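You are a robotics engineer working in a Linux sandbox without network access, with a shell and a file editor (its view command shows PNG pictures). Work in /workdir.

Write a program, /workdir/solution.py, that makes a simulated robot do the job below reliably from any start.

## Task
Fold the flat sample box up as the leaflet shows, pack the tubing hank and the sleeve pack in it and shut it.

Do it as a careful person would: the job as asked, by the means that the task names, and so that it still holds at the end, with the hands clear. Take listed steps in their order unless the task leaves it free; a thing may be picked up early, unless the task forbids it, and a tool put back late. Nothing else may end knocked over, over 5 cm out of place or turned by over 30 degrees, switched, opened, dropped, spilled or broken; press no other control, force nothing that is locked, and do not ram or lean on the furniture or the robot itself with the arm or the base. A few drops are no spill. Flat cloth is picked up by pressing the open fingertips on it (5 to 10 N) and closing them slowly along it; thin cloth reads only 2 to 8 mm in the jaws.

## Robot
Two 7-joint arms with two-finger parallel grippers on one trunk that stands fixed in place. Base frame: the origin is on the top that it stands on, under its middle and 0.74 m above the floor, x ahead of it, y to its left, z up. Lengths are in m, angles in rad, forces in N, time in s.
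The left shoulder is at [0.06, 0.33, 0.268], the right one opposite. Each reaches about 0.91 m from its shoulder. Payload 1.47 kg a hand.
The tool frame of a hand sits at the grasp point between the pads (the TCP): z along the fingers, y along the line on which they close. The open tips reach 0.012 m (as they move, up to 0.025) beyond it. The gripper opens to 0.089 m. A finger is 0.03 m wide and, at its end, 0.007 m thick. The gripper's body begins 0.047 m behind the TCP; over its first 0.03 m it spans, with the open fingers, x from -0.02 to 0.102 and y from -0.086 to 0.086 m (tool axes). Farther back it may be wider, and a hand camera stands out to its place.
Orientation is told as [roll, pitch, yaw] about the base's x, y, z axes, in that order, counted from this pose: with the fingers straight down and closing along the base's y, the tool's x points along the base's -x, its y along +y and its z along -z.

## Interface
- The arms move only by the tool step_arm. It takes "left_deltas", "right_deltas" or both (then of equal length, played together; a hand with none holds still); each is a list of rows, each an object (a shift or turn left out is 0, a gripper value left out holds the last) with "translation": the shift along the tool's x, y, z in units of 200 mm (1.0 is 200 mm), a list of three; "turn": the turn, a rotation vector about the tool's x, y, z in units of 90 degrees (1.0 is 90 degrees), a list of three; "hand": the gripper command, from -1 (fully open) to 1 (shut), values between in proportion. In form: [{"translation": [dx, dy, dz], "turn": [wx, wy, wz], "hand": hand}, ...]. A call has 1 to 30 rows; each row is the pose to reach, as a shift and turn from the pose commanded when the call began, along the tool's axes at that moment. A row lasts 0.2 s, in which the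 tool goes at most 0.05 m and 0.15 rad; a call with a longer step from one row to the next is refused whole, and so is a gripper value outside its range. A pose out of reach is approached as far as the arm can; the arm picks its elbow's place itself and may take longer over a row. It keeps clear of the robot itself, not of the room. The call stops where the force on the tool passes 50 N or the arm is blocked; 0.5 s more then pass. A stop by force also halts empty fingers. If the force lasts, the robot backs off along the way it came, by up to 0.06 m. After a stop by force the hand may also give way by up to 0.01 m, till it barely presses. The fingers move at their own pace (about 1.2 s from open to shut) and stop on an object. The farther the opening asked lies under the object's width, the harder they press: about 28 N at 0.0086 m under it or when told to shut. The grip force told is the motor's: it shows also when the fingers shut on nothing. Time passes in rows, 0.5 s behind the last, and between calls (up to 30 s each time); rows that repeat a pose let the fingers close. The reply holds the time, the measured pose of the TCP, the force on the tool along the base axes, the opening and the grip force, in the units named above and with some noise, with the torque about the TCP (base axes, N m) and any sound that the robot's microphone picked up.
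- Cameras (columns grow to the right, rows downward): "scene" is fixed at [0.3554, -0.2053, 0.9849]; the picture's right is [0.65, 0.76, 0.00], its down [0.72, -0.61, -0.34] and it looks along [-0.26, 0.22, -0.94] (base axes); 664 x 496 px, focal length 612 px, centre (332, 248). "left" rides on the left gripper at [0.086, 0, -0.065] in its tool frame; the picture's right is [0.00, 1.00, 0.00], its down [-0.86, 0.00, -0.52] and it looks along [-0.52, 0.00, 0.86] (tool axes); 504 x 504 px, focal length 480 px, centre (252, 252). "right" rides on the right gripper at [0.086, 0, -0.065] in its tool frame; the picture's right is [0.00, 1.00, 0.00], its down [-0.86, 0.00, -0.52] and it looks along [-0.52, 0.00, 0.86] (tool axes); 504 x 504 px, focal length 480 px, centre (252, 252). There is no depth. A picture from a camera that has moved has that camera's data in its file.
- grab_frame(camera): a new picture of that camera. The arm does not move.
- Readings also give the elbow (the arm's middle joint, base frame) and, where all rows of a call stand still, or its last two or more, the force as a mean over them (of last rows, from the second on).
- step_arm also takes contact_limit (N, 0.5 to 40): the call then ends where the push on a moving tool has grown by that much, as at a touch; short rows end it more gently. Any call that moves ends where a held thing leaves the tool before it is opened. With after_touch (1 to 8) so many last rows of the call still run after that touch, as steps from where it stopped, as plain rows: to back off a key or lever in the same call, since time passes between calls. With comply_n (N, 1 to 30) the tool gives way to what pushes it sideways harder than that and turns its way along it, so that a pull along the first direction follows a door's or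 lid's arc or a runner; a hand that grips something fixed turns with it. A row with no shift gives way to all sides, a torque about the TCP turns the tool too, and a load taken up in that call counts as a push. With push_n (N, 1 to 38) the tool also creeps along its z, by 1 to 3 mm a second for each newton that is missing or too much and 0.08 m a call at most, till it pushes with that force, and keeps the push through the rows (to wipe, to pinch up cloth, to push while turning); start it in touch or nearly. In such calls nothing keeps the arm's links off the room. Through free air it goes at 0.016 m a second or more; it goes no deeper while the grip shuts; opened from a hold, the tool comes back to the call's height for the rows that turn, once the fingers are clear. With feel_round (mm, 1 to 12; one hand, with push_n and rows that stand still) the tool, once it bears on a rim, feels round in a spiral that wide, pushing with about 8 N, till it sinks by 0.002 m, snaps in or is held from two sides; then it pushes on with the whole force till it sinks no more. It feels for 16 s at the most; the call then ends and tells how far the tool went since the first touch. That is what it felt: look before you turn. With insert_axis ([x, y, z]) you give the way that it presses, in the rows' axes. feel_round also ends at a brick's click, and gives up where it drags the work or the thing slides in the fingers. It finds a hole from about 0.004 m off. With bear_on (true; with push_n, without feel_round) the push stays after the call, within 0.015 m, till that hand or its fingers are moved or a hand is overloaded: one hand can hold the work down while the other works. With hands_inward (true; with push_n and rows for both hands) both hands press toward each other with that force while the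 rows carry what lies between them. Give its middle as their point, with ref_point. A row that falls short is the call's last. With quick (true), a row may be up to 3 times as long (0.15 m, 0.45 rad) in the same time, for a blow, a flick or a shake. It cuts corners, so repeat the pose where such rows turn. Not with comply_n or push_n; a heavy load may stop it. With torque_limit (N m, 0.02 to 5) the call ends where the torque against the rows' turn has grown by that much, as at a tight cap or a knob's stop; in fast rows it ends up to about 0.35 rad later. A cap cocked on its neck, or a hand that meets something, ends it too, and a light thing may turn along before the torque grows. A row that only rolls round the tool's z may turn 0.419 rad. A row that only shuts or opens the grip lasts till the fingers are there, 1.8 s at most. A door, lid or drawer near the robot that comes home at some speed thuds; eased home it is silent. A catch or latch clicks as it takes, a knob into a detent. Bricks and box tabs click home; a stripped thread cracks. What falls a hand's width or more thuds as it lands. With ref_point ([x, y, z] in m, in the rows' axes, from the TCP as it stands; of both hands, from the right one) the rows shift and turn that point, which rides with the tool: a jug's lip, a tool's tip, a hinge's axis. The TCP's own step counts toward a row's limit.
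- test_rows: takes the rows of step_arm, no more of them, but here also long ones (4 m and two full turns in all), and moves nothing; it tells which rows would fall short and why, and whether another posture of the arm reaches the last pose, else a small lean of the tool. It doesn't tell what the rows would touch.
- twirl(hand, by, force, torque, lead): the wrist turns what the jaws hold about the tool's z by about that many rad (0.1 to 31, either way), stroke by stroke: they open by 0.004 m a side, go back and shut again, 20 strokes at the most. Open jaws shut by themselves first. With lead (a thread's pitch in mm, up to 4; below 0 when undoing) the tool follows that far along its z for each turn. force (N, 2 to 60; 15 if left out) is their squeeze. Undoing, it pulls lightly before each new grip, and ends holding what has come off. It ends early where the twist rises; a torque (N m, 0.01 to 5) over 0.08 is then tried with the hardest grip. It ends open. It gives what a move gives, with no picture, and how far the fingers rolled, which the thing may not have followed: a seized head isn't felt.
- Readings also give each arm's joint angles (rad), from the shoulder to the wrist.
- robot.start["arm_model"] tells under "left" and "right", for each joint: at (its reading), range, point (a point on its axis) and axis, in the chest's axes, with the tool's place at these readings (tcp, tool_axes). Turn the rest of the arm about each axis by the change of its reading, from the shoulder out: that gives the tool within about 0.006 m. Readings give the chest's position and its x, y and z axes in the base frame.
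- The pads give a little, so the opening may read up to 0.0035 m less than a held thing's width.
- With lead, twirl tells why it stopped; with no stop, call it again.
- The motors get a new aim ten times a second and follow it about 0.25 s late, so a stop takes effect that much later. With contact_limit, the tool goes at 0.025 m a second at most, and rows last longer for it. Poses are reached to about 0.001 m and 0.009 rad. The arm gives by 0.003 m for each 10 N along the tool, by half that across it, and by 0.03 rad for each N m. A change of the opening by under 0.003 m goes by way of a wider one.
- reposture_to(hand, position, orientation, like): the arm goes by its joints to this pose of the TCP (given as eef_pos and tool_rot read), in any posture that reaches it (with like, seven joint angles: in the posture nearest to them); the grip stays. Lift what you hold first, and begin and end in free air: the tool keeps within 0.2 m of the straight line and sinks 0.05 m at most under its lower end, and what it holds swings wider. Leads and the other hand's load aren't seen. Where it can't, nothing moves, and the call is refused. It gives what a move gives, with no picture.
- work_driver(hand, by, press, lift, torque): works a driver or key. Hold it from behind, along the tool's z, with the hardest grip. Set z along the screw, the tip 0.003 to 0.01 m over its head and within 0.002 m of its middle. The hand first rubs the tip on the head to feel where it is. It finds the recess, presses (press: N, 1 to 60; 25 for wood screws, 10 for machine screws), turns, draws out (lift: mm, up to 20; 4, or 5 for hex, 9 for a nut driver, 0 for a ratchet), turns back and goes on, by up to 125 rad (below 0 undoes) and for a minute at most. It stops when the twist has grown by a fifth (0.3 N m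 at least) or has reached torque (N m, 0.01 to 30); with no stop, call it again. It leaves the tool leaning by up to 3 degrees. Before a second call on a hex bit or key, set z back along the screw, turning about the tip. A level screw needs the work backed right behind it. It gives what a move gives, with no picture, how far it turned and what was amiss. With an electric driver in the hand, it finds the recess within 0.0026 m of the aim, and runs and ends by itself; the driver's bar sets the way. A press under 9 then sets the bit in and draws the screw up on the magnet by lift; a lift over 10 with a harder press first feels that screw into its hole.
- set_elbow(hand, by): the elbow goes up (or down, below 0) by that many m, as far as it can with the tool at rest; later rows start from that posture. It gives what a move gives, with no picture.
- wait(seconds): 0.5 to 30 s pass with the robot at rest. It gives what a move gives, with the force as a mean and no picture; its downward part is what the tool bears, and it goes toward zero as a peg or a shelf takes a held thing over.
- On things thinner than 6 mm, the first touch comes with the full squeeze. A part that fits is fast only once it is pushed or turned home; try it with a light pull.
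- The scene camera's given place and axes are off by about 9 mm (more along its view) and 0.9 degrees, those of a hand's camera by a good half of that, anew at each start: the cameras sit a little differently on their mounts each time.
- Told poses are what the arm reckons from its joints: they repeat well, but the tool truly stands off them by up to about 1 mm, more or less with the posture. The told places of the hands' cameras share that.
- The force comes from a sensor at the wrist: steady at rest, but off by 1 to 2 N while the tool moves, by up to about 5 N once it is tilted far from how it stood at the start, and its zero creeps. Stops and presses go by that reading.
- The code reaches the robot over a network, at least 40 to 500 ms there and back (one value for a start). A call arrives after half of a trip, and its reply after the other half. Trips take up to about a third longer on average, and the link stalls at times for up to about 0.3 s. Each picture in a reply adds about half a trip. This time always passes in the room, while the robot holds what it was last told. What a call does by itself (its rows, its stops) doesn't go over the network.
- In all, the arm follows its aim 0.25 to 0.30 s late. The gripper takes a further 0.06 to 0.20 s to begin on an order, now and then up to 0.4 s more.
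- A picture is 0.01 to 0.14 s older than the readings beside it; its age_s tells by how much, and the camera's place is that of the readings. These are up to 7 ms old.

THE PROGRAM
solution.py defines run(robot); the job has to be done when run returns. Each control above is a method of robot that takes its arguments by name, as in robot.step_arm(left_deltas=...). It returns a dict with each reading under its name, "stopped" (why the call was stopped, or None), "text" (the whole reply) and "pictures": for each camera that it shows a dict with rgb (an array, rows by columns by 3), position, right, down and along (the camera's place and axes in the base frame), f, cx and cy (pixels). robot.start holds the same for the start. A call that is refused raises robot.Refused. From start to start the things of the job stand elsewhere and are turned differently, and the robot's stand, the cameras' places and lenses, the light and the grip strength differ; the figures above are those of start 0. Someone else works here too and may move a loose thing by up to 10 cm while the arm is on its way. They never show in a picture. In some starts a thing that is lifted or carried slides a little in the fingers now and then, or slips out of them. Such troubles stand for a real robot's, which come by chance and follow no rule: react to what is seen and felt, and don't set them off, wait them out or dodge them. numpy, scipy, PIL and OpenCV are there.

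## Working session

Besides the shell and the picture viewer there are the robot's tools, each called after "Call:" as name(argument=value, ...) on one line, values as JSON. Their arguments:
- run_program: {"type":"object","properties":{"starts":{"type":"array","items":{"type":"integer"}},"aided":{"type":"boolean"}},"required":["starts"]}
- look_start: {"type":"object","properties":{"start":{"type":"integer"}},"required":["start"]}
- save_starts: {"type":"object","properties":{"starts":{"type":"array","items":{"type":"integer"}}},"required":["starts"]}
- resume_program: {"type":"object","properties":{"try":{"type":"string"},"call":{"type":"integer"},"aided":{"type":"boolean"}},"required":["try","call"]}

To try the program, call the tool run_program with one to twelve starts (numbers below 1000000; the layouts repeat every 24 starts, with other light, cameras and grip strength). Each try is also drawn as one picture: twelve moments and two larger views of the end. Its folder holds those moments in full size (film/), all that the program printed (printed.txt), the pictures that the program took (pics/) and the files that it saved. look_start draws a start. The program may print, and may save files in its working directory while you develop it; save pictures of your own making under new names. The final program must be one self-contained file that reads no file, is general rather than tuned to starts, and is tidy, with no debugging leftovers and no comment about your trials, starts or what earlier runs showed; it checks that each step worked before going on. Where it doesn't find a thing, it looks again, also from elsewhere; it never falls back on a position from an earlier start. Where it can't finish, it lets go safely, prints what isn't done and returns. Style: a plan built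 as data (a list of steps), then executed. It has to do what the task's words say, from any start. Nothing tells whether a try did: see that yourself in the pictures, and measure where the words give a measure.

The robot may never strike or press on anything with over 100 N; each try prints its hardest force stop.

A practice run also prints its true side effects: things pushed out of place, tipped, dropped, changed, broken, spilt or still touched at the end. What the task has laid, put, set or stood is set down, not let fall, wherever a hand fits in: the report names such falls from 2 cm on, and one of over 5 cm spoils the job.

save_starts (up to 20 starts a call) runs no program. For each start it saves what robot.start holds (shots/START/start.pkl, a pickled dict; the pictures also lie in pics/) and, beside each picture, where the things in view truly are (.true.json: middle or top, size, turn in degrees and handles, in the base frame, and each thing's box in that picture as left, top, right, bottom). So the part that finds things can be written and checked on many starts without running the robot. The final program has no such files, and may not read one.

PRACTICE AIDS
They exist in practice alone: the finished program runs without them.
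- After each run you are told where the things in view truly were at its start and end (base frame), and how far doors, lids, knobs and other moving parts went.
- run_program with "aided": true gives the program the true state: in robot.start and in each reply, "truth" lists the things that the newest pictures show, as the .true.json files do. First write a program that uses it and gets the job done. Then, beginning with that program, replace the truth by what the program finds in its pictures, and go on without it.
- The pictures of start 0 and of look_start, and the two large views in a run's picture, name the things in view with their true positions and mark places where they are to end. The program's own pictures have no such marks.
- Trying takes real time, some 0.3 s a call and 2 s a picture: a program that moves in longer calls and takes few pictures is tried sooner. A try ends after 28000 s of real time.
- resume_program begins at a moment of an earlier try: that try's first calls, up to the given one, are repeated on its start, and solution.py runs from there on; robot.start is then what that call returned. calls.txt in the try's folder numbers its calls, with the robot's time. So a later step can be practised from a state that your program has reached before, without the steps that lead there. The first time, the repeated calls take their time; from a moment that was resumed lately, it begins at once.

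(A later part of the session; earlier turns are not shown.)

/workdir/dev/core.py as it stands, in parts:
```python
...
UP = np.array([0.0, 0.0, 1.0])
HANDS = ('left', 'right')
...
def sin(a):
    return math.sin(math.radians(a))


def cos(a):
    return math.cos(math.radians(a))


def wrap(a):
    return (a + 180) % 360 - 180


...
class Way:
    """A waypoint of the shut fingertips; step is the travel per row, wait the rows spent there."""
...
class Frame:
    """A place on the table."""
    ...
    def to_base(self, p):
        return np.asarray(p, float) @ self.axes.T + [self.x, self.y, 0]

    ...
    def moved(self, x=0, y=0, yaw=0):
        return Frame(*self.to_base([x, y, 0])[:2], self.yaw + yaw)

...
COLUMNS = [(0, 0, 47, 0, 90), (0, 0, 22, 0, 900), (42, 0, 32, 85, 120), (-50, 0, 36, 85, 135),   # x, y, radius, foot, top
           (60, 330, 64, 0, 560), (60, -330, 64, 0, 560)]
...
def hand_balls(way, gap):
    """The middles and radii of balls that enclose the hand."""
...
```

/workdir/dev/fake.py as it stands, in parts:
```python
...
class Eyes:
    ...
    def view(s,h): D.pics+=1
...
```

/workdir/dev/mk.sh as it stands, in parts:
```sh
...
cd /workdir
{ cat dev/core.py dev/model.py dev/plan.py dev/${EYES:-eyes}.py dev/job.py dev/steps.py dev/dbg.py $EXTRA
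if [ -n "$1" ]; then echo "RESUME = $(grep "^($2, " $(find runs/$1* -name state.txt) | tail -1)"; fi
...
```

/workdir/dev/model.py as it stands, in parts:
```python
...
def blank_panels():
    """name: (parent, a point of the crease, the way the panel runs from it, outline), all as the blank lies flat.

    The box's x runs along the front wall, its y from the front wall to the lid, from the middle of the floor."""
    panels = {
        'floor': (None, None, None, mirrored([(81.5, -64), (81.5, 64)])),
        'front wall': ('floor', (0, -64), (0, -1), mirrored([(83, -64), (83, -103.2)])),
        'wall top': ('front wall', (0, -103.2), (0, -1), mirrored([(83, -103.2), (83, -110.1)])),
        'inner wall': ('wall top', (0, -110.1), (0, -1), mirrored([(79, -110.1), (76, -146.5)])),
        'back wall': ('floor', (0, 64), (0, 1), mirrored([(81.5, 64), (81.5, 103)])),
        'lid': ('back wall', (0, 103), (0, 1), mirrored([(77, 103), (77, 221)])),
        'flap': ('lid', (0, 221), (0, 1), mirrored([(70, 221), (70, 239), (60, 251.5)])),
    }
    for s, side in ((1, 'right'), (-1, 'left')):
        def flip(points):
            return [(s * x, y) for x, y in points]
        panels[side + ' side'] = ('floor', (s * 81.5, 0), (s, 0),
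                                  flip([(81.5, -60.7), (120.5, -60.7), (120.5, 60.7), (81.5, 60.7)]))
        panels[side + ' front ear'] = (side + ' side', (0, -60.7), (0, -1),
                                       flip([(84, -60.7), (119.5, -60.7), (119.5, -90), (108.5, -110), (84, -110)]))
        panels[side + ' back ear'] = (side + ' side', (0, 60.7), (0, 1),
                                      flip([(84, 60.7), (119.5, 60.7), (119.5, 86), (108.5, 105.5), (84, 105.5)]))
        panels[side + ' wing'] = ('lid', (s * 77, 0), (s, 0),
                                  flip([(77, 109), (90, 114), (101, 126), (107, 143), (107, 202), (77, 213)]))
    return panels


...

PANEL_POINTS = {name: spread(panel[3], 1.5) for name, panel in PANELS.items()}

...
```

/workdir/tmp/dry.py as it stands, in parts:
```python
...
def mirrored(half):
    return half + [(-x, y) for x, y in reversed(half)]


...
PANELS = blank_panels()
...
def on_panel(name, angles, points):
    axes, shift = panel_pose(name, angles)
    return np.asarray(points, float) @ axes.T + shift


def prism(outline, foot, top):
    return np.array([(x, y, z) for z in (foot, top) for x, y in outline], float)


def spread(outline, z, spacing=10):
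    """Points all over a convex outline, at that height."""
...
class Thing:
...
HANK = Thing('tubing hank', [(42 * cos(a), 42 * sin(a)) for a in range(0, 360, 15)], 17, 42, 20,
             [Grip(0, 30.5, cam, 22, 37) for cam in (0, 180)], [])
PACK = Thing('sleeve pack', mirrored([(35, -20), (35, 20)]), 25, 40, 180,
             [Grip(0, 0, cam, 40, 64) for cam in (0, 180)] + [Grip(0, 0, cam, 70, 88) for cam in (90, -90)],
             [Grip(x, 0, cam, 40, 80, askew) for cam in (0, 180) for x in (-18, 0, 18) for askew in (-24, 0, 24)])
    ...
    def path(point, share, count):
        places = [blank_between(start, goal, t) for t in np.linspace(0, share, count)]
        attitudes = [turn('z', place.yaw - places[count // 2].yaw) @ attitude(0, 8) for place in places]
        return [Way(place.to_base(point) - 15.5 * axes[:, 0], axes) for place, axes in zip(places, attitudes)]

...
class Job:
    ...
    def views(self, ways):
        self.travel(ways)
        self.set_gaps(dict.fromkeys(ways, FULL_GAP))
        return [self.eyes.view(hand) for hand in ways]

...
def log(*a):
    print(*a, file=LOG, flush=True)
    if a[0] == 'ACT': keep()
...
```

```bash
cd /workdir
head -c 900 runs/074_start12/views.txt; echo; wc -l runs/074_start*/views.txt; ls runs/074_start12/pics/*.png | wc -l; cat runs/074_start12/pics/005_left.json; ls shots | head -30 | tr '\n' ' '; for s in 5 7 10 12 17 18; do grep -h '"f"' runs/074_start$s/pics/00[56]_*.json | tr -d '\n' | cut -c1-200; echo; done
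```

```text
{'n': 4, 'pic': 1, 'hand': 'left', 'step': 0, 'by': ['attempt', 'survey', 'views', 'view', 'shoot'], 'box': (132.0, -105.0, 96.0), 'tilt': 0, 'angles': {'inner wall': 0.0, 'wall top': -0.0, 'front wall': -0.0, 'right front ear': -0.0, 'left front ear': -0.0, 'right side': 0.0, 'left side': 0.0, 'left back ear': 0.0, 'back wall': -0.0}, 'things': {'tubing hank': (223, -302, 9, 38.0, 0), 'sleeve pack': (119, 106, 13, 82.0, 0)}, 'belief': (None, {'front wall': 0.0, 'wall top': 0.0, 'inner wall': 0.0, 'back wall': 0.0, 'lid': 0.0, 'flap': 0.0, 'right side': 0.0, 'right front ear': 0.0, 'right back ear': 0.0, 'right wing': 0.0, 'left side': 0.0, 'left front ear': 0.0, 'left back ear': 0.0, 'left wing': 0.0}), 'hands': {'left': ([312.22, 274.4, 265.42], [[0.98447, 0.17181, -0.0361], [0.17162, -0.98513, -0.00832], [-0.03699, 0.002, -0.99931]], 88.8), 'right': ([312.95, -274.28, 265.52], [[0.984
    52 runs/074_start10/views.txt
    87 runs/074_start12/views.txt
    83 runs/074_start17/views.txt
    93 runs/074_start18/views.txt
    68 runs/074_start5/views.txt
    74 runs/074_start7/views.txt
   457 total
90
{"position": [0.3995, 0.2897, 0.3498], "right": [0.1716, -0.9851, 0.0015], "down": [-0.8252, -0.1429, 0.5464], "along": [-0.5382, -0.095, -0.8375], "f": 480.0, "cx": 252.0, "cy": 252.0, "age_s": 0.025}0 1 10 11 12 13 14 15 16 17 18 19 2 20 21 22 23 3 4 5 6 7 8 9 {"position": [0.4001, 0.2905, 0.3509], "right": [0.1734, -0.9849, 0.0013], "down": [-0.8263, -0.1448, 0.5443], "along": [-0.5359, -0.0955, -0.8389], "f": 480.0, "cx": 252.0, "cy": 252.0, "age_s": 0.12

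{"position": [0.3997, 0.2894, 0.3504], "right": [0.1699, -0.9854, 0.0041], "down": [-0.826, -0.1402, 0.5459], "along": [-0.5374, -0.0961, -0.8379], "f": 480.0, "cx": 252.0, "cy": 252.0, "age_s": 0.052

{"position": [0.4007, 0.2894, 0.3512], "right": [0.1714, -0.9852, 0.005], "down": [-0.8263, -0.141, 0.5453], "along": [-0.5365, -0.0976, -0.8383], "f": 480.0, "cx": 252.0, "cy": 252.0, "age_s": 0.036}

{"position": [0.3995, 0.2897, 0.3498], "right": [0.1716, -0.9851, 0.0015], "down": [-0.8252, -0.1429, 0.5464], "along": [-0.5382, -0.095, -0.8375], "f": 480.0, "cx": 252.0, "cy": 252.0, "age_s": 0.025

{"position": [0.4003, 0.2899, 0.351], "right": [0.1733, -0.9849, 0.0014], "down": [-0.8244, -0.1442, 0.5472], "along": [-0.5388, -0.096, -0.8369], "f": 480.0, "cx": 252.0, "cy": 252.0, "age_s": 0.028}

{"position": [0.4008, 0.2899, 0.3508], "right": [0.1716, -0.9851, 0.0027], "down": [-0.8254, -0.1422, 0.5464], "along": [-0.5378, -0.096, -0.8375], "f": 480.0, "cx": 252.0, "cy": 252.0, "age_s": 0.095
```

```bash
cd /workdir; cat > tmp/data.py <<'P'
import json, glob, os, numpy as np, cv2
from PIL import Image
def load(run):
    d=glob.glob('/workdir/runs/'+run)[0]; out=[]
    for l in open(d+'/views.txt'):
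        v=eval(l.replace('np.float64','')); f=f"{d}/pics/{v['n']+1:03d}_{v['hand']}"
        if not os.path.exists(f+'.png'): continue
        v['file']=f; out.append(v)
    return out
def pic(v):
    p=json.load(open(v['file']+'.json')); p['rgb']=np.array(Image.open(v['file']+'.png').convert('RGB')); return p
P
cat > tmp/v1.py <<'P'
import sys; sys.path.insert(0,'/workdir/tmp'); from data import *
V=load('074_start12'); print(len(V)); print(' '.join(f"{i}:{v['step']}{v['hand'][0]}{v['by'][-3][:2] if v['by'][-3]!='views' else v['by'][-4][:2]}" for i,v in enumerate(V)))
rows=[]
for i in (int(a) for a in sys.argv[1:]):
    rgb=pic(V[i])['rgb']; x=cv2.GaussianBlur(rgb.astype(np.float32),(0,0),0.8); f=np.log(x[...,0]+8)-1.2*np.log(x[...,2]+8)
    g=np.clip((f+0.95)*255/1.0,0,255).astype(np.uint8); rows.append(np.vstack([rgb[...,::-1],cv2.cvtColor(g,cv2.COLOR_GRAY2BGR)]))
cv2.imwrite('/workdir/tmp/m.png',cv2.resize(np.hstack(rows),None,fx=.8,fy=.8,interpolation=cv2.INTER_AREA))
P
python3 tmp/v1.py 29 40 58 80
```

```text
10
0:0lsu 1:0rsu 2:0lsu 3:1lap 4:5llo 5:5rlo 6:7llo 7:7rlo 8:8llo 9:12lseTraceback (most recent call last):
  File "/workdir/tmp/v1.py", line 5, in <module>
    rgb=pic(V[i])['rgb']; x=cv2.GaussianBlur(rgb.astype(np.float32),(0,0),0.8); f=np.log(x[...,0]+8)-1.2*np.log(x[...,2]+8)
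            ~^^^
IndexError: list index out of range
```

View /workdir/tmp/m.png

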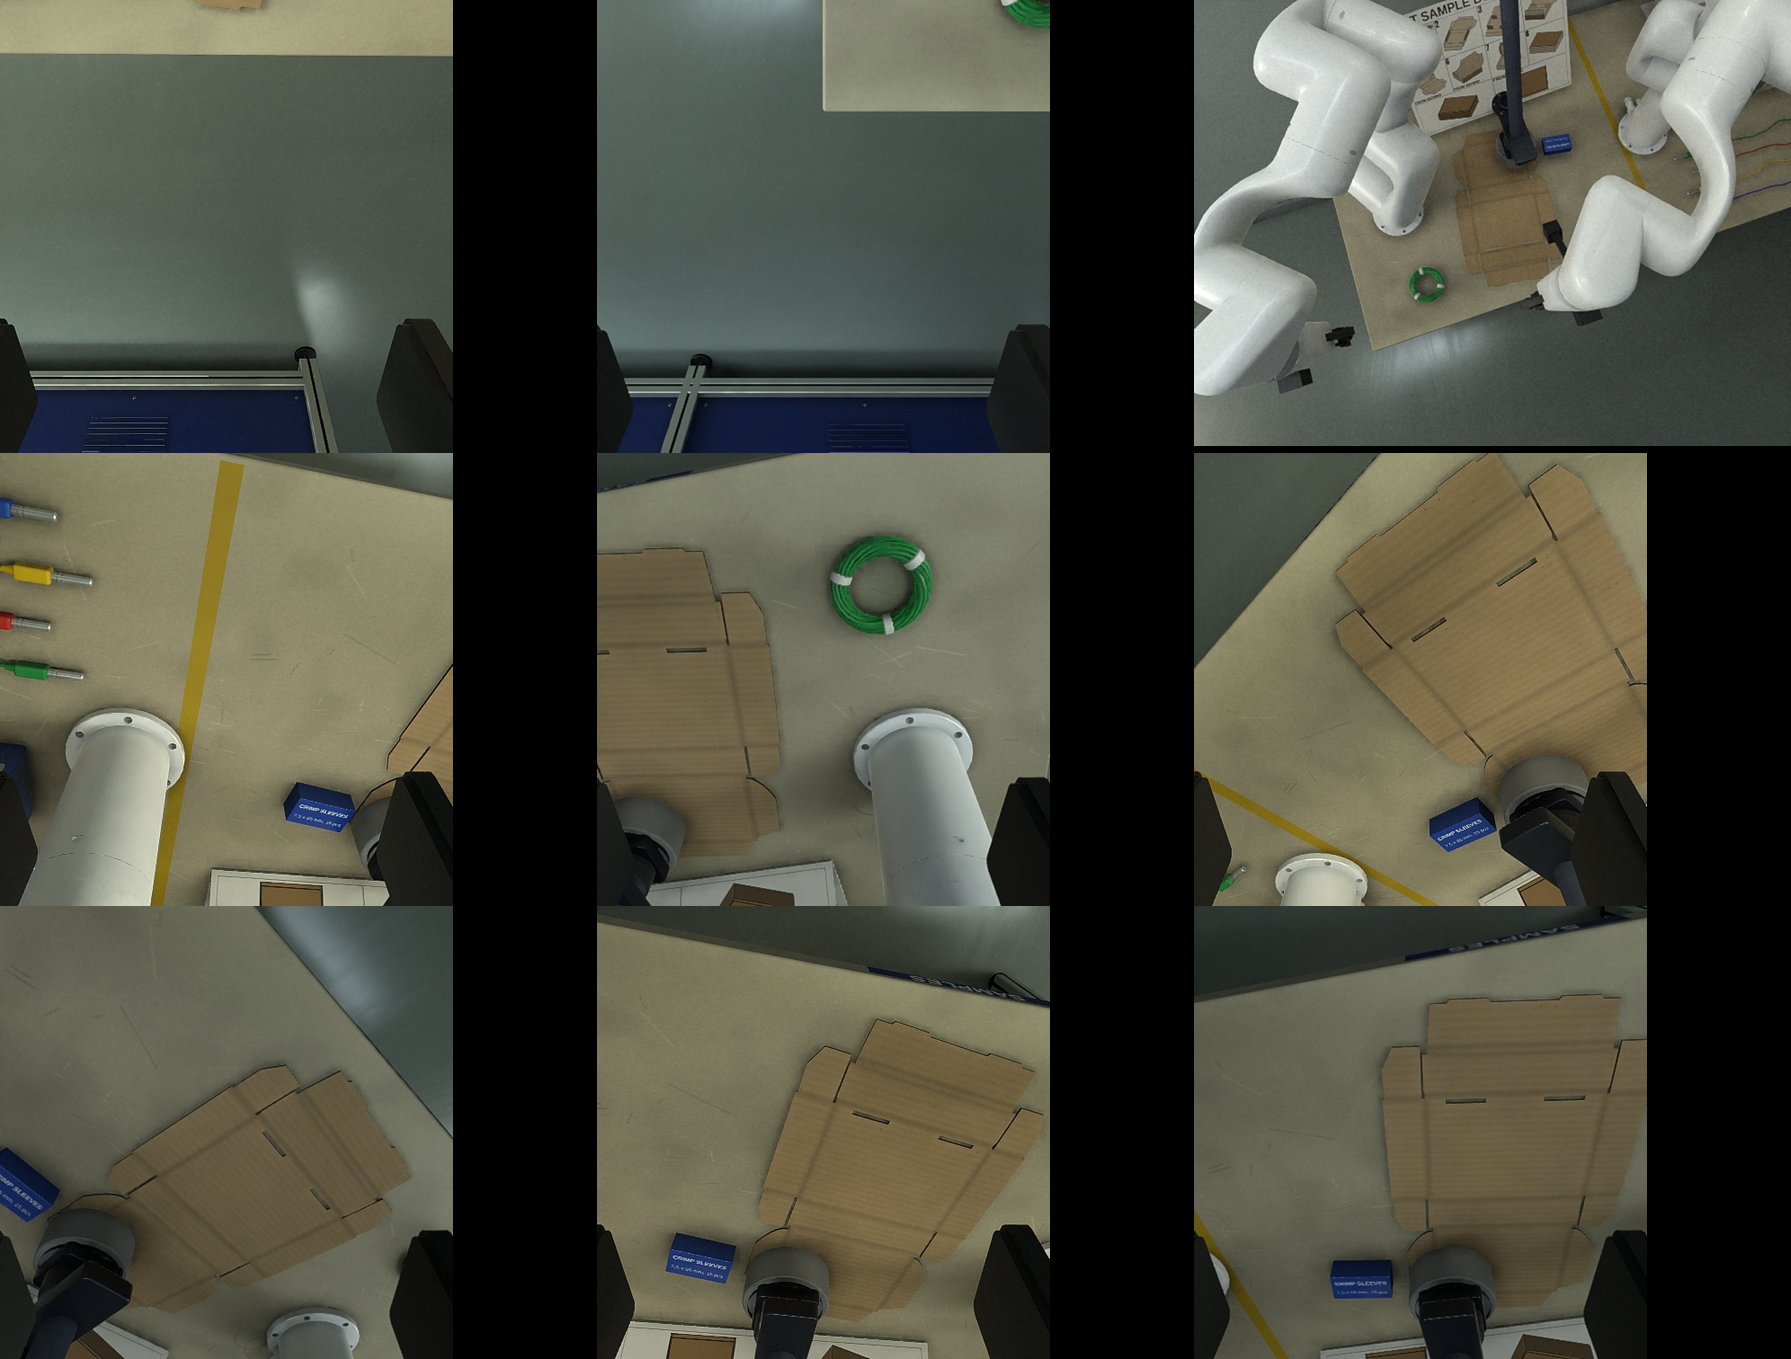

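```bash
cd /workdir; python3 - <<'P'
s=open('tmp/data.py').read()
s=s.replace("""    for l in open(d+'/views.txt'):
        v=eval(l.replace('np.float64','')); f=f"{d}/pics/{v['n']+1:03d}_{v['hand']}"
        if not os.path.exists(f+'.png'): continue
""","""    F=sorted((f[:-4] for f in glob.glob(d+'/pics/*.png') if not os.path.basename(f).startswith('000')), key=lambda f:int(os.path.basename(f).split('_')[0]))
    for l,f in zip(open(d+'/views.txt'),F):
        v=eval(l.replace('np.float64','')); assert f.endswith(v['hand'])
""")
open('tmp/data.py','w').write(s)
P
python3 tmp/v1.py 31 42 60 82
```

```text
87
0:0lsu 1:0rsu 2:0lsu 3:0rsu 4:0lsu 5:0rsu 6:0lsu 7:0rsu 8:0llo 9:0rlo 10:1lse 11:1lca 12:1lho 13:1lho 14:1lho 15:1llo 16:1rlo 17:1lap 18:1llo 19:1rlo 20:1lap 21:1llo 22:1rlo 23:1lap 24:1llo 25:1rlo 26:1lap 27:1llo 28:1rlo 29:1lap 30:1llo 31:1rlo 32:2rap 33:2llo 34:2rlo 35:3lap 36:3llo 37:3rlo 38:4rap 39:4llo 40:4rlo 41:5rap 42:5llo 43:5rlo 44:5rap 45:5llo 46:5rlo 47:6rap 48:6llo 49:6rlo 50:7rap 51:7llo 52:7rlo 53:7lap 54:7llo 55:7rlo 56:8lap 57:8llo 58:8rlo 59:9rap 60:9llo 61:9rlo 62:10lap 63:10llo 64:10rlo 65:10lap 66:10llo 67:10rlo 68:11rse 69:11rca 70:11rho 71:11rho 72:11rho 73:11lpa 74:11rpa 75:11llo 76:11rlo 77:12lse 78:12lca 79:12lho 80:12lho 81:12lho 82:12lpa 83:12rpa 84:12llo 85:12rlo 86:13lap
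```

```bash
cd /workdir; python3 tmp/v1.py 31 45 60 85 >/dev/null
```

```text
(no output)
```

View /workdir/tmp/m.png

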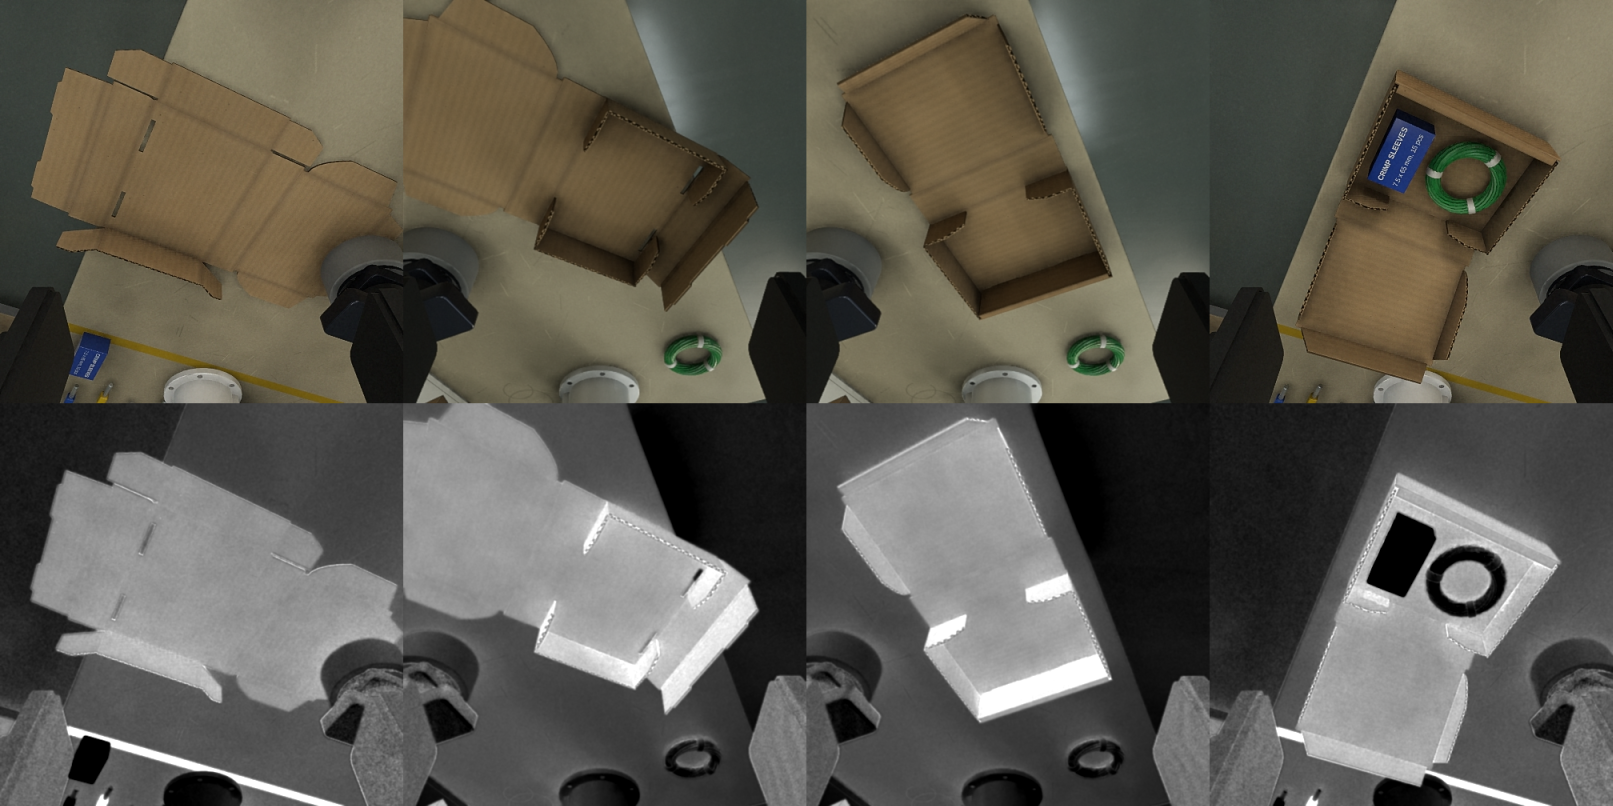

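```bash
cd /workdir; cat > tmp/v2.py <<'P'
import sys; sys.path.insert(0,'/workdir/tmp'); from data import *
for f in ('core','model','plan'): exec(open(f'/workdir/dev/{f}.py').read())
np.set_printoptions(precision=2,suppress=True,linewidth=200)
def proj(p,P):
    l=(P-1000*np.array(p['position']))@np.array([p['right'],p['down'],p['along']]).T; return 480*l[:,:2]/np.maximum(l[:,2:],1)+251.5
def hull(p,P,m): cv2.fillConvexPoly(m,cv2.convexHull(proj(p,P).astype(np.float32)).astype(np.int32),1)
def feats(rgb):
    x=np.log(cv2.GaussianBlur(rgb.astype(np.float32),(0,0),0.8)+8); R,G,B=x[...,0],x[...,1],x[...,2]
    return np.stack([R-1.2*B,G-R/2-B/2,B-G,G],-1)
for s in (5,7,10,12,17,18):
  V=load(f'074_start{s}')
  for h in HANDS:
    T=[];C=[];H=[];K=[]
    for v in V:
        if v['hand']!=h or v['by'][-3]!='views': continue
        p=pic(v); F=feats(p['rgb']); b=Frame(*v['box']); m=np.zeros((504,504),np.uint8); t=m.copy()
        for n,pn in PANELS.items(): hull(p,b.to_base(on_panel(n,v['angles'],prism(pn[3],0,3))),m)
        hull(p,prism([(130,-390),(295,-390),(295,390),(130,390)],0,0),t); t[340:]=0
        k=np.ones((21,21),np.uint8); t&=1-cv2.dilate(m,k); m=cv2.erode(m,k); m[340:]=0
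        if t.sum()>3000: T.append(np.r_[np.median(F[t>0],0),np.percentile(F[t>0][:,0],[10,90])])
        if m.sum()>3000: C.append(np.r_[np.median(F[m>0],0),np.percentile(F[m>0][:,0],[10,90])])
        for name,out in (('tubing hank',H),('sleeve pack',K)):
            if name in v['things']:
                x,y,z,yaw,_=v['things'][name]; P=Frame(x,y,yaw).to_base([(31*cos(a),31*sin(a),z+6) for a in range(0,360,10)] if out is H else spread(mirrored([(28,-13),(28,13)]),z+12,5))
                u=proj(p,P).astype(int)
                if (u>5).all() and (u<(498,340)).all(): out.append(np.median(F[u[:,1],u[:,0]],0))
    T,C=np.array(T),np.array(C); r=np.median(T,0); r[4:]=r[0]
    print(s,h[0],'T',r[:4],'var',(T-r)[:,[0,4]].min(0),(T-r)[:,[0,5]].max(0),'C',np.median(C-r,0)[:4],(C-r)[:,[0,4]].min(0))
    for n,A in (('H',H),('K',K)):
        if A: print('       ',n,len(A),(np.array(A)-r[:4]).min(0),np.median(np.array(A)-r[:4],0),(np.array(A)-r[:4]).max(0))
P
python3 tmp/v2.py
```

```text
5 l T [-0.56  0.06 -0.23  4.82] var [-0.05 -0.07] [0.02 0.07] C [ 0.32  0.01 -0.14 -0.19] [0.26 0.2 ]
5 r T [-0.59  0.07 -0.25  4.98] var [-0.02 -0.05] [0.03 0.09] C [ 0.38  0.01 -0.15 -0.35] [0.31 0.29]
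        H 1 [-0.29  0.61 -0.41 -0.25] [-0.29  0.61 -0.41 -0.25] [-0.29  0.61 -0.41 -0.25]
7 l T [-0.66  0.07 -0.21  4.94] var [-0.06 -0.47] [0.04 0.07] C [ 0.31  0.01 -0.14 -0.14] [0.26 0.21]
        K 2 [-1.3  -0.19  0.82 -0.62] [-1.29 -0.19  0.83 -0.62] [-1.28 -0.19  0.83 -0.61]
7 r T [-0.7   0.06 -0.2   5.03] var [-0.02 -0.68] [0.03 0.09] C [ 0.38  0.02 -0.16 -0.31] [0.29 0.26]
        H 1 [-0.22  0.43 -0.27 -0.22] [-0.22  0.43 -0.27 -0.22] [-0.22  0.43 -0.27 -0.22]
10 l T [-0.65  0.11 -0.24  4.89] var [-0.02 -0.03] [0.02 0.04] C [ 0.29  0.01 -0.12 -0.15] [0.28 0.21]
10 r T [-0.72  0.09 -0.18  4.66] var [-0.06 -0.33] [0.02 0.04] C [ 0.27  0.   -0.12 -0.07] [0.25 0.22]
        H 1 [-0.34  0.62 -0.39 -0.07] [-0.34  0.62 -0.39 -0.07] [-0.34  0.62 -0.39 -0.07]
12 l T [-0.67  0.08 -0.21  4.83] var [-0.06 -0.12] [0.03 0.17] C [ 0.31  0.01 -0.13 -0.17] [ 0.25 -0.41]
        K 5 [-1.47 -0.2   0.49 -0.66] [-0.99 -0.18  0.67 -0.49] [-0.77 -0.16  0.89 -0.05]
12 r T [-0.68  0.07 -0.2   4.86] var [-0.05 -0.24] [0.04 0.06] C [ 0.35  0.01 -0.14 -0.3 ] [ 0.27 -0.68]
        H 6 [-0.4   0.58 -0.42 -0.38] [-0.28  0.6  -0.39 -0.3 ] [-0.27  0.68 -0.38 -0.12]
        K 3 [-1.21 -0.19  0.8  -0.84] [-1.15 -0.19  0.8  -0.72] [-1.14 -0.19  0.81 -0.71]
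17 l T [-0.76  0.06 -0.16  5.03] var [-0.03 -0.19] [0.06 0.1 ] C [ 0.35  0.02 -0.16 -0.21] [0.3  0.27]
        H 1 [-0.31  0.66 -0.44 -0.19] [-0.31  0.66 -0.44 -0.19] [-0.31  0.66 -0.44 -0.19]
17 r T [-0.74  0.05 -0.17  5.12] var [-0.03 -0.05] [0.05 0.1 ] C [ 0.37  0.03 -0.16 -0.28] [0.31 0.28]
18 l T [-0.77  0.04 -0.15  5.12] var [-0.03 -0.13] [0.04 0.15] C [ 0.35  0.02 -0.16 -0.24] [ 0.3  -0.36]
        H 2 [-0.24  0.45 -0.31 -0.29] [-0.23  0.46 -0.31 -0.25] [-0.21  0.46 -0.3  -0.22]
        K 4 [-1.32 -0.19  0.49 -0.91] [-1.17 -0.19  0.8  -0.82] [-0.67 -0.17  0.85 -0.39]
18 r T [-0.8   0.06 -0.15  5.03] var [-0.03 -0.4 ] [0.03 0.09] C [ 0.36  0.02 -0.15 -0.2 ] [ 0.27 -0.43]
        H 4 [-0.23  0.54 -0.38 -0.35] [-0.22  0.55 -0.37 -0.35] [-0.21  0.56 -0.36 -0.33]
        K 7 [-1.13 -0.2   0.26 -0.6 ] [-0.78 -0.18  0.55 -0.4 ] [-0.46 -0.08  0.75  0.25]
```

```bash
cd /workdir; cat > dev/eyes.py <<'P'


# ---------------------------------------------------------------- seeing

TINTS = {   # weights of the logarithms of red, green and blue; how far that stands out from the table's colour
    'card': ((1, 0, -1.2), 0.33), HANK: ((-0.5, 1, -0.5), 0.45), PACK: ((0.2, -1.4, 1.2), 0.7)}
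CELL, PLAN_CORNER, PLAN_SIZE = 3, np.array([-240, -576]), (288, 384)   # the table from above: mm a cell, origin, cells


def paint(size, polygons):
    mask = np.zeros(size[::-1], np.uint8)
    for corners in polygons:
        cv2.fillConvexPoly(mask, cv2.convexHull(np.int32(np.clip(corners, -9999, 9999) * 8)), 1, shift=3)
    return mask


def sample(image, pixels):
    pixels = np.float32(pixels).reshape(len(pixels), -1, 2)
    return cv2.remap(image, pixels, None, cv2.INTER_LINEAR)


def ring(x, y, radius, foot, top):
    return prism([(x + radius * cos(a), y + radius * sin(a)) for a in range(0, 360, 30)], foot, top)


class View:
    """A picture from a hand's camera. The mount tells how that sits off its told place, in mm and mrad."""

    def __init__(self, hand, picture, mount, balls):
        self.hand, self.mount = hand, mount
        self.told = 1000 * np.array(picture['position']), np.array([picture[key] for key in ('right', 'down', 'along')]).T
        self.focal, self.centre = picture['f'], np.array([picture['cx'], picture['cy']]) - 0.5
        self.logs = np.log(cv2.GaussianBlur(np.float32(picture['rgb']), (0, 0), 0.7) + 8)
        self.size = self.logs.shape[1::-1]
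        self.table = None
        hidden = paint(self.size, [self.project(ring(x, y, radius + 4, foot, min(top, self.told[0][2] - 60)))
                                   for x, y, radius, foot, top in COLUMNS])
        for place, radius in zip(*balls):
            depth = (place - self.told[0]) @ self.told[1][:, 2]
            if depth > radius + 20:
                cv2.circle(hidden, self.project(place).astype(int).tolist(), int(self.focal * (radius + 2) / depth), 1, -1)
        self.free = np.float32(1 - hidden)

    def camera(self, mount=None):
        (eye, axes), mount = self.told, self.mount if mount is None else mount
        return eye + axes @ mount[:3], axes @ cv2.Rodrigues(mount[3:] / 1000)[0]

    def project(self, points, mount=None):
        eye, axes = self.camera(mount)
        local = (points - eye) @ axes
        return self.focal * local[..., :2] / np.maximum(local[..., 2:], 5) + self.centre

    def colours(self, region):
        return self.logs[paint(self.size, [self.project(region)]) * self.free > 0]

    def tint(self, kind):
        """About 1 where the picture has that kind of thing's colour, 0 on the bare table."""
        weights, level = TINTS[kind]
        return (self.logs - self.table) @ np.float32(weights) / level

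    def from_above(self, kind):
        """For each cell of the table: 1 where the camera sees that kind of thing before it, -1 where not, 0 where it can't tell."""
        cells = np.dstack(np.meshgrid(*map(np.arange, PLAN_SIZE))) * CELL + PLAN_CORNER
        tint = self.tint(kind)
        vote = np.clip(4 * tint - 2, -1, 1) * self.free * (kind != 'card' or tint < 3)
        return sample(np.float32(vote), self.project(np.dstack([cells, 0 * cells[..., 0]])))

    def shadow(self, solids):
        """The cells of the table that these solids cover from the camera."""
        eye = self.camera()[0]
        return paint(PLAN_SIZE, [(eye[:2] + (corners - eye)[:, :2] * eye[2] / np.maximum(eye[2] - corners[:, 2:], 20) - PLAN_CORNER) / CELL
                                 for corners in solids])

    def silhouette(self, solids):
        """Points along the solids' outline, as weights of their corners, and the outward directions there."""
        corners = self.project(np.concatenate(solids))
        weights, normals, first = [], [], 0
        for solid in solids:
            hull = first + cv2.convexHull(np.float32(corners[first:first + len(solid)]), returnPoints=False)[:, 0]
            first += len(solid)
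            for a, b in zip(hull, np.roll(hull, -1)):
                along = corners[b] - corners[a]
                count = min(round(np.hypot(*along) / 6), 60)
                for k in range(count):
                    weights.append(np.zeros(len(corners)))
                    weights[-1][[a, b]] = count - k - 0.5, k + 0.5
                    normals.append(along[::-1] * (1, -1) / np.hypot(*along))
        weights = np.reshape(weights, (-1, len(corners)))
        weights, normals = weights / weights.sum(1, keepdims=True), np.reshape(normals, (-1, 2))
        if not len(weights):
            return weights, normals
        across = self.project(weights @ np.concatenate(solids))[:, None] + normals[:, None] * np.array([-5, 2.5, 5, 8])[:, None]
        covered = np.float32(paint(self.size, [self.project(solid) for solid in solids]))
        outer = (sample(covered, across[:, 1:]).max(1) < 0.5) & (sample(self.free, across).min(1) > 0.99)
        return weights[outer], normals[outer]

    def edges(self, kind, pixels, normals, reach):
        """How far along each normal that kind of thing's colour ends, or nan."""
        steps = np.arange(-reach - 3, reach + 3.1, 0.5)
        across = pixels[:, None] + normals[:, None] * steps[:, None]
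        tint = np.clip(sample(self.tint(kind), across), -0.5, 2)
        free = sample(self.free, across) > 0.99
        is_edge = (tint[:, :-12] > 0.55) & (tint[:, 12:] < 0.7) & free[:, :-12] & free[:, 12:]
        fall = (tint[:, 4:-8] - tint[:, 8:-4]) * is_edge
        best = (fall / (1 + (steps[6:-6] / reach) ** 2)).argmax(1)
        return np.where(fall[np.arange(len(fall)), best] > 0.25, steps[6 + best], np.nan)


def solids_at(kind, place, angles):
    parts = [on_panel(name, angles, corners) for name, corners in PANEL_SOLIDS.items()] if kind == 'card' else kind.solids
    return [place.to_base(corners) + angles.get('floor', 0) * UP for corners in parts]


def search(views, kind, guess, angles, turns, allowed=1):
    """The place at which the model covers most of its colour and least else, and that score."""
    spectra = [np.fft.rfft2(view.from_above(kind)) for view in views]
    shifts = [CELL * np.fft.fftfreq(count, 1 / count) for count in PLAN_SIZE]
    xs, ys = np.meshgrid(guess.x + shifts[0], guess.y + shifts[1])
    cost = np.hypot(xs - guess.x, ys - guess.y) / 30 + 1e6 * ((np.abs(xs - 165) > 285) | (np.abs(ys) > 440))
    best = []
    for yaw in turns:
        solids = solids_at(kind, guess.moved(yaw=yaw), angles)
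        scores = np.fft.irfft2(sum(spectrum * np.fft.rfft2(view.shadow(solids)).conj() for view, spectrum in zip(views, spectra))) - cost
        cell = scores.argmax()
        best.append((scores.flat[cell] - abs(yaw) / 30, xs.flat[cell], ys.flat[cell], wrap(guess.yaw + yaw)))
    return Frame(*max(best)[1:])


def refine(views, kind, place, angles, creases=(), mounts=None, reaches=(14, 8, 5, 3, 3)):
    """Fits the place, these creases and these mounts to the outlines. Also tells what share of the outlines then fits."""
    hands = list(mounts or ())
    prior = np.array([place.x, place.y, place.yaw, 0, *[angles[name] for name in creases], *np.zeros(6 * len(hands))])
    doubt = np.array([30, 30, 10, 0.5, *[4] * len(creases), *[3, 3, 3, 6, 6, 6] * len(hands)])
    values = prior.copy()

    def solids(values):
        return solids_at(kind, Frame(*values[:3]), {**angles, **dict(zip(creases, values[4:]))})

    def pixels(values, marks):
        corners, mounted = np.concatenate(solids(values)), dict(zip(hands, values[4 + len(creases):].reshape(-1, 6)))
        return [view.project(weights @ corners, mounted.get(view.hand)) + values[3] * normals for view, weights, normals in marks]

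    share = 0
    for reach in reaches:
        marks = [mark for view in views if len((mark := (view, *view.silhouette(solids(values))))[1])]
        if sum(len(mark[1]) for mark in marks) < 12:
            break
        now = pixels(values, marks)
        miss = np.concatenate([view.edges(kind, at, normals, reach) for (view, _, normals), at in zip(marks, now)])
        normals, now, share = np.concatenate([mark[2] for mark in marks]), np.concatenate(now), np.mean(np.abs(miss) <= 2)
        slopes = np.transpose([((np.concatenate(pixels(values + step, marks)) - now) * normals).sum(1) * 10
                               for step in np.eye(len(values)) / 10])[~np.isnan(miss)]
        miss, change = miss[~np.isnan(miss)], np.zeros(len(values))
        for scale in np.geomspace(reach, max(1, reach / 4), 5):
            weighted = slopes.T / 4 / (1 + ((miss - slopes @ change) / scale) ** 2) ** 2
            change = np.linalg.solve(weighted @ slopes + np.diag(doubt ** -2), weighted @ miss + (prior - values) / doubt ** 2)
        values += change
        for hand, mount in zip(hands, values[4 + len(creases):].reshape(-1, 6)):
            mounts[hand][:] = mount
        refine.last = values, miss - slopes @ change  # DEV
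    return Frame(*values[:3]), {**angles, **dict(zip(creases, values[4:]))}, share
P
python3 - <<'P'
def sub(f, a, b):
    s=open(f).read(); assert s.count(a)==1,(f,a,s.count(a)); open(f,'w').write(s.replace(a,b))
sub('dev/model.py', "PANEL_POINTS = {", "PANEL_SOLIDS = {name: prism(panel[3], 0, 3) for name, panel in PANELS.items()}\nPANEL_POINTS = {")
P
cat > tmp/lib.py <<'P'
import sys,time; sys.path.insert(0,'/workdir/tmp'); from data import *
for f in ('core','model','plan','eyes'): exec(compile(open(f'/workdir/dev/{f}.py').read(),f,'exec'))
np.set_printoptions(precision=1,suppress=True,linewidth=200)
def balls(v):
    B=[hand_balls(Way(np.array(t),np.array(a)),g) for t,a,g in v['hands'].values()]; return np.concatenate([b[0] for b in B]),np.concatenate([b[1] for b in B])
def draw(view,rgb,solids,crop=None,k=1):
    im=cv2.resize(rgb[...,::-1],None,fx=k,fy=k,interpolation=cv2.INTER_CUBIC); im[cv2.resize(view.free,None,fx=k,fy=k)<.5]//=2
    w,n=view.silhouette(solids)
    for p in view.project(w@np.concatenate(solids)): cv2.circle(im,(int((p[0]+.5)*k),int((p[1]+.5)*k)),1 if k>1 else 1,(255,0,255),-1)
    return im
P
cat > tmp/v3.py <<'P'
exec(open('/workdir/tmp/lib.py').read())
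for s in sys.argv[1:]:
    V=load(f'074_start{s}'); M={h:np.zeros(6) for h in HANDS}; t=time.time()
    W=[View(v['hand'],pic(v),M[v['hand']],balls(v)) for v in V[:8]]
    for h in HANDS:
        w=[x for x in W if x.hand==h]; c=np.concatenate([w[0].colours(prism([(130,s*160),(295,s*160),(295,s*390),(130,s*390)],0,0)) for s in (1,-1)])
        for x in w: x.table=np.median(c,0)
    b=search(W,'card',Frame(200,0,0),{},range(-180,180,5)); t1=time.time(); T=Frame(*V[0]['box']); e=lambda b:np.array([b.x-T.x,b.y-T.y,wrap(b.yaw-T.yaw)])
    b2,_,sh=refine(W,'card',b,{},mounts=M,reaches=(20,14,8,5,3,3,3))
    print(s,e(b),e(b2),round(sh,2),M,'dil',refine.last[0][3].round(2),'mad',np.median(abs(refine.last[1])).round(2),len(refine.last[1]),round(t1-t,1),round(time.time()-t1,1))
cv2.imwrite('/workdir/tmp/m.png',np.hstack([draw(W[i],pic(V[i])['rgb'],solids_at('card',b2,{})) for i in (1,2,7)]))
P
python3 tmp/v3.py 5 7 12 17 18 10
```

```text
5 [ 2. -2.  1.] [ 0.7 -0.  -0. ] 0.92 {'left': array([-4.4,  1.1, -4.6, -1.3, -0.6,  1.2]), 'right': array([-1.2,  4. ,  6.2,  6. , -2.9,  7.6])} dil 0.12 mad 0.48 992 1.3 0.8
7 [ 0. -4. -2.] [ 0.9 -1.6 -0.3] 0.88 {'left': array([-2.4, -3. ,  3. ,  4.3,  0.2, -2.4]), 'right': array([-0.9,  5.2,  0. ,  2.7, -3. , -4. ])} dil 0.17 mad 0.5 995 1.1 0.8
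12 [-1.  3. -1.] [0.6 0.4 0.4] 0.88 {'left': array([ 2.8,  4.9,  3.9, -6. ,  8. , -4.9]), 'right': array([-2.9, -1.9, -8.1,  1.7,  0.4, -3.9])} dil 0.15 mad 0.48 789 1.1 0.8
17 [ 2. -3.  2.] [ 1.4  0.1 -0.2] 0.93 {'left': array([-0.4, -0.3,  2.7, -1.7, -5.2,  0.4]), 'right': array([ 1.5, -1.4, -1.9, -1.6, -1.9, -3.1])} dil 0.28 mad 0.5 901 1.0 0.8
18 [2. 2. 0.] [ 0.7 -0.4 -0.4] 0.87 {'left': array([ 1.9,  4.3,  3. , -2.3,  1.5,  8.1]), 'right': array([ 2.4, -1.1, -5.2, -1.2, -2.3,  6.6])} dil 0.26 mad 0.5 1073 1.0 0.8
10 [ 4.  5. -2.] [ 0.7 -0.5 -0.5] 0.89 {'left': array([ 5.7,  1.4,  3.3, -5. ,  7.3,  1.3]), 'right': array([ 2.4,  1.2,  8.1, -6.4,  1.8,  2. ])} dil -0.15 mad 0.5 886 1.0 0.8
```

```bash
cd /workdir; cat > tmp/v4.py <<'P'
exec(open('/workdir/tmp/lib.py').read())
acc=np.zeros((840,520)); cnt=acc.copy(); col=np.zeros((840,520,3))
for s in (5,7,12,17,18,10):
    V=load(f'074_start{s}'); M={h:np.zeros(6) for h in HANDS}
    W=[View(v['hand'],pic(v),M[v['hand']],balls(v)) for v in V[:8]]
    for h in HANDS:
        w=[x for x in W if x.hand==h]; c=np.concatenate([w[0].colours(prism([(130,s*160),(295,s*160),(295,s*390),(130,s*390)],0,0)) for s in (1,-1)])
        for x in w: x.table=np.median(c,0)
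    b,_,sh=refine(W,'card',Frame(*V[0]['box']),{},mounts=M,reaches=(14,8,5,3,3,3))
    G=np.dstack([*np.meshgrid(np.arange(520)/2-130,np.arange(840)/2-160),np.full((840,520),2.)])
    for w,v in zip(W,V):
        u=w.project(b.to_base(G)); f=sample(w.free,u)>.99; acc+=sample(w.tint('card'),u)*f; cnt+=f; col+=sample(pic(v)['rgb'],u)*f[...,None]
im=np.clip((col/np.maximum(cnt,1)[...,None])[...,::-1]*1.5,0,255).astype(np.uint8); g=cv2.cvtColor(np.clip(acc/np.maximum(cnt,1)*200+30,0,255).astype(np.uint8),cv2.COLOR_GRAY2BGR)
g=cv2.resize(g,None,fx=1.5,fy=1.5,interpolation=cv2.INTER_CUBIC); im=cv2.resize(im,None,fx=1.5,fy=1.5,interpolation=cv2.INTER_CUBIC)
for n,p in PANELS.items():
    for I in (g,): cv2.polylines(I,[np.int32(((np.array(p[3])+(130,160))*3+.25)*8)],True,(0,0,255),1,cv2.LINE_AA,3)
cv2.imwrite('/workdir/tmp/m.png',np.hstack([g,im[:,360:]]))
P
python3 tmp/v4.py
```

```text
(no output)
```

View /workdir/tmp/m.png

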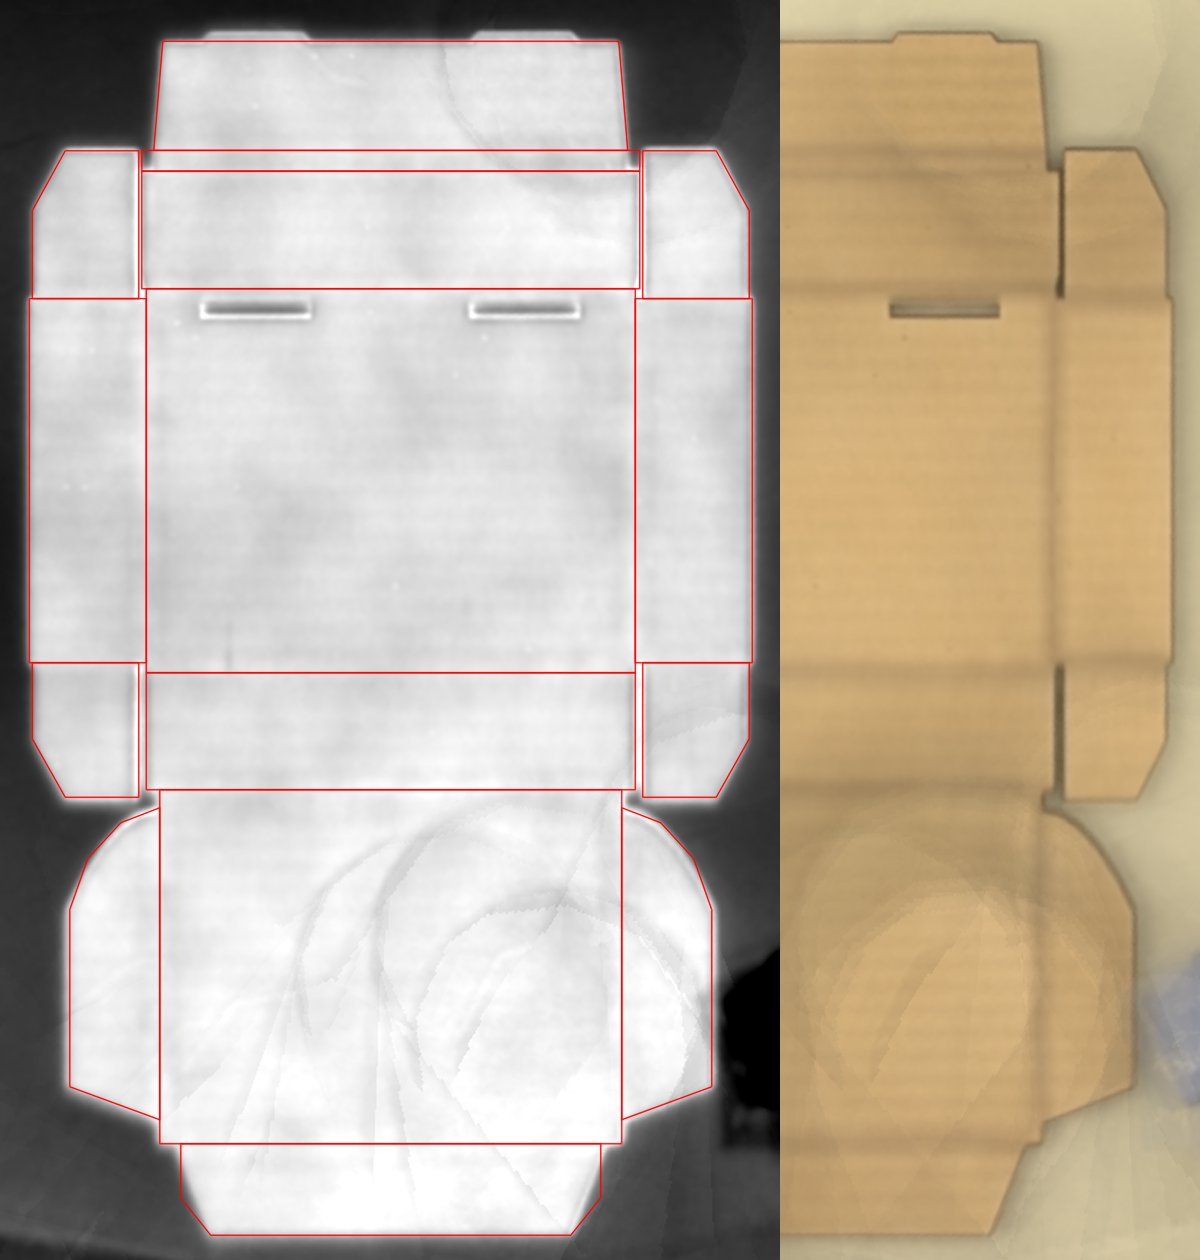

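```bash
cd /workdir; python3 - <<'P'
def sub(f, a, b):
    s=open(f).read(); assert s.count(a)==1,(f,a,s.count(a)); open(f,'w').write(s.replace(a,b))
M='dev/model.py'
sub(M,"mirrored([(83, -103.2), (83, -110.1)])","mirrored([(79, -103.2), (79, -110.1)])")
sub(M,"mirrored([(70, 221), (70, 239), (60, 251.5)])","mirrored([(72, 221), (60, 251.5)])")
sub(M,"flip([(77, 109), (90, 114), (101, 126), (107, 143), (107, 202), (77, 213)])","flip([(77, 109), (85, 111), (95, 120), (107, 143), (107, 202), (77, 213)])")
sub(M,"PANEL_SOLIDS = {name: prism(panel[3], 0, 3) for name, panel in PANELS.items()}\n",
"""PANEL_SOLIDS = [(name, prism(panel[3], 0, 3)) for name, panel in PANELS.items()] + [
    ('inner wall', prism([(s * x, y) for x, y in ((26, -146), (29, -149.3), (61, -149.3), (64, -146))], 0, 3)) for s in (1, -1)]
""")
sub('dev/eyes.py',"in PANEL_SOLIDS.items()]","in PANEL_SOLIDS]")
P
python3 tmp/v3.py 5 7 12 17 18 10
```

```text
5 [-1. -2.  1.] [ 0.7  0.1 -0. ] 0.99 {'left': array([-4.4,  0.8, -4.7, -1.9, -1. ,  1.4]), 'right': array([-1. ,  4. ,  6.2,  6. , -3.5,  8. ])} dil 0.16 mad 0.48 1029 1.6 1.4
7 [ 0. -4. -2.] [ 0.8 -1.5 -0.3] 0.97 {'left': array([-2.6, -3.1,  2.4,  4.2,  0.2, -1.8]), 'right': array([-0.5,  5.2, -0.1,  2.6, -3.8, -3.9])} dil 0.3 mad 0.49 1033 1.6 1.4
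12 [-1.  3. -1.] [0.6 0.4 0.5] 0.99 {'left': array([ 2.9,  5. ,  3.8, -5.8,  7.9, -4.9]), 'right': array([-3.1, -2.1, -8. ,  1.4,  0.9, -4. ])} dil 0.18 mad 0.49 822 1.6 1.4
17 [ 2. -3.  2.] [ 1.2  0.1 -0.2] 0.98 {'left': array([-0.7, -1.6,  3.2, -4.5, -4.7,  0.1]), 'right': array([ 1.8, -2.2, -1.4, -3.6, -2.2, -1.8])} dil 0.45 mad 0.49 941 1.6 1.4
18 [2. 2. 0.] [ 0.4 -0.5 -0.4] 0.9 {'left': array([ 1.9,  3.8,  2.8, -3.6,  1.6,  8.3]), 'right': array([ 2.1, -1.8, -4.9, -2.7, -1.5,  6. ])} dil 0.5 mad 0.49 1109 1.6 1.4
10 [ 4.  5. -2.] [ 0.7 -0.5 -0.5] 0.97 {'left': array([ 5.4,  1.8,  3. , -4.6,  7.4,  1.1]), 'right': array([ 2.5,  1.4,  7.2, -5.5,  1.7,  0.7])} dil -0.02 mad 0.49 928 1.6 1.4
```

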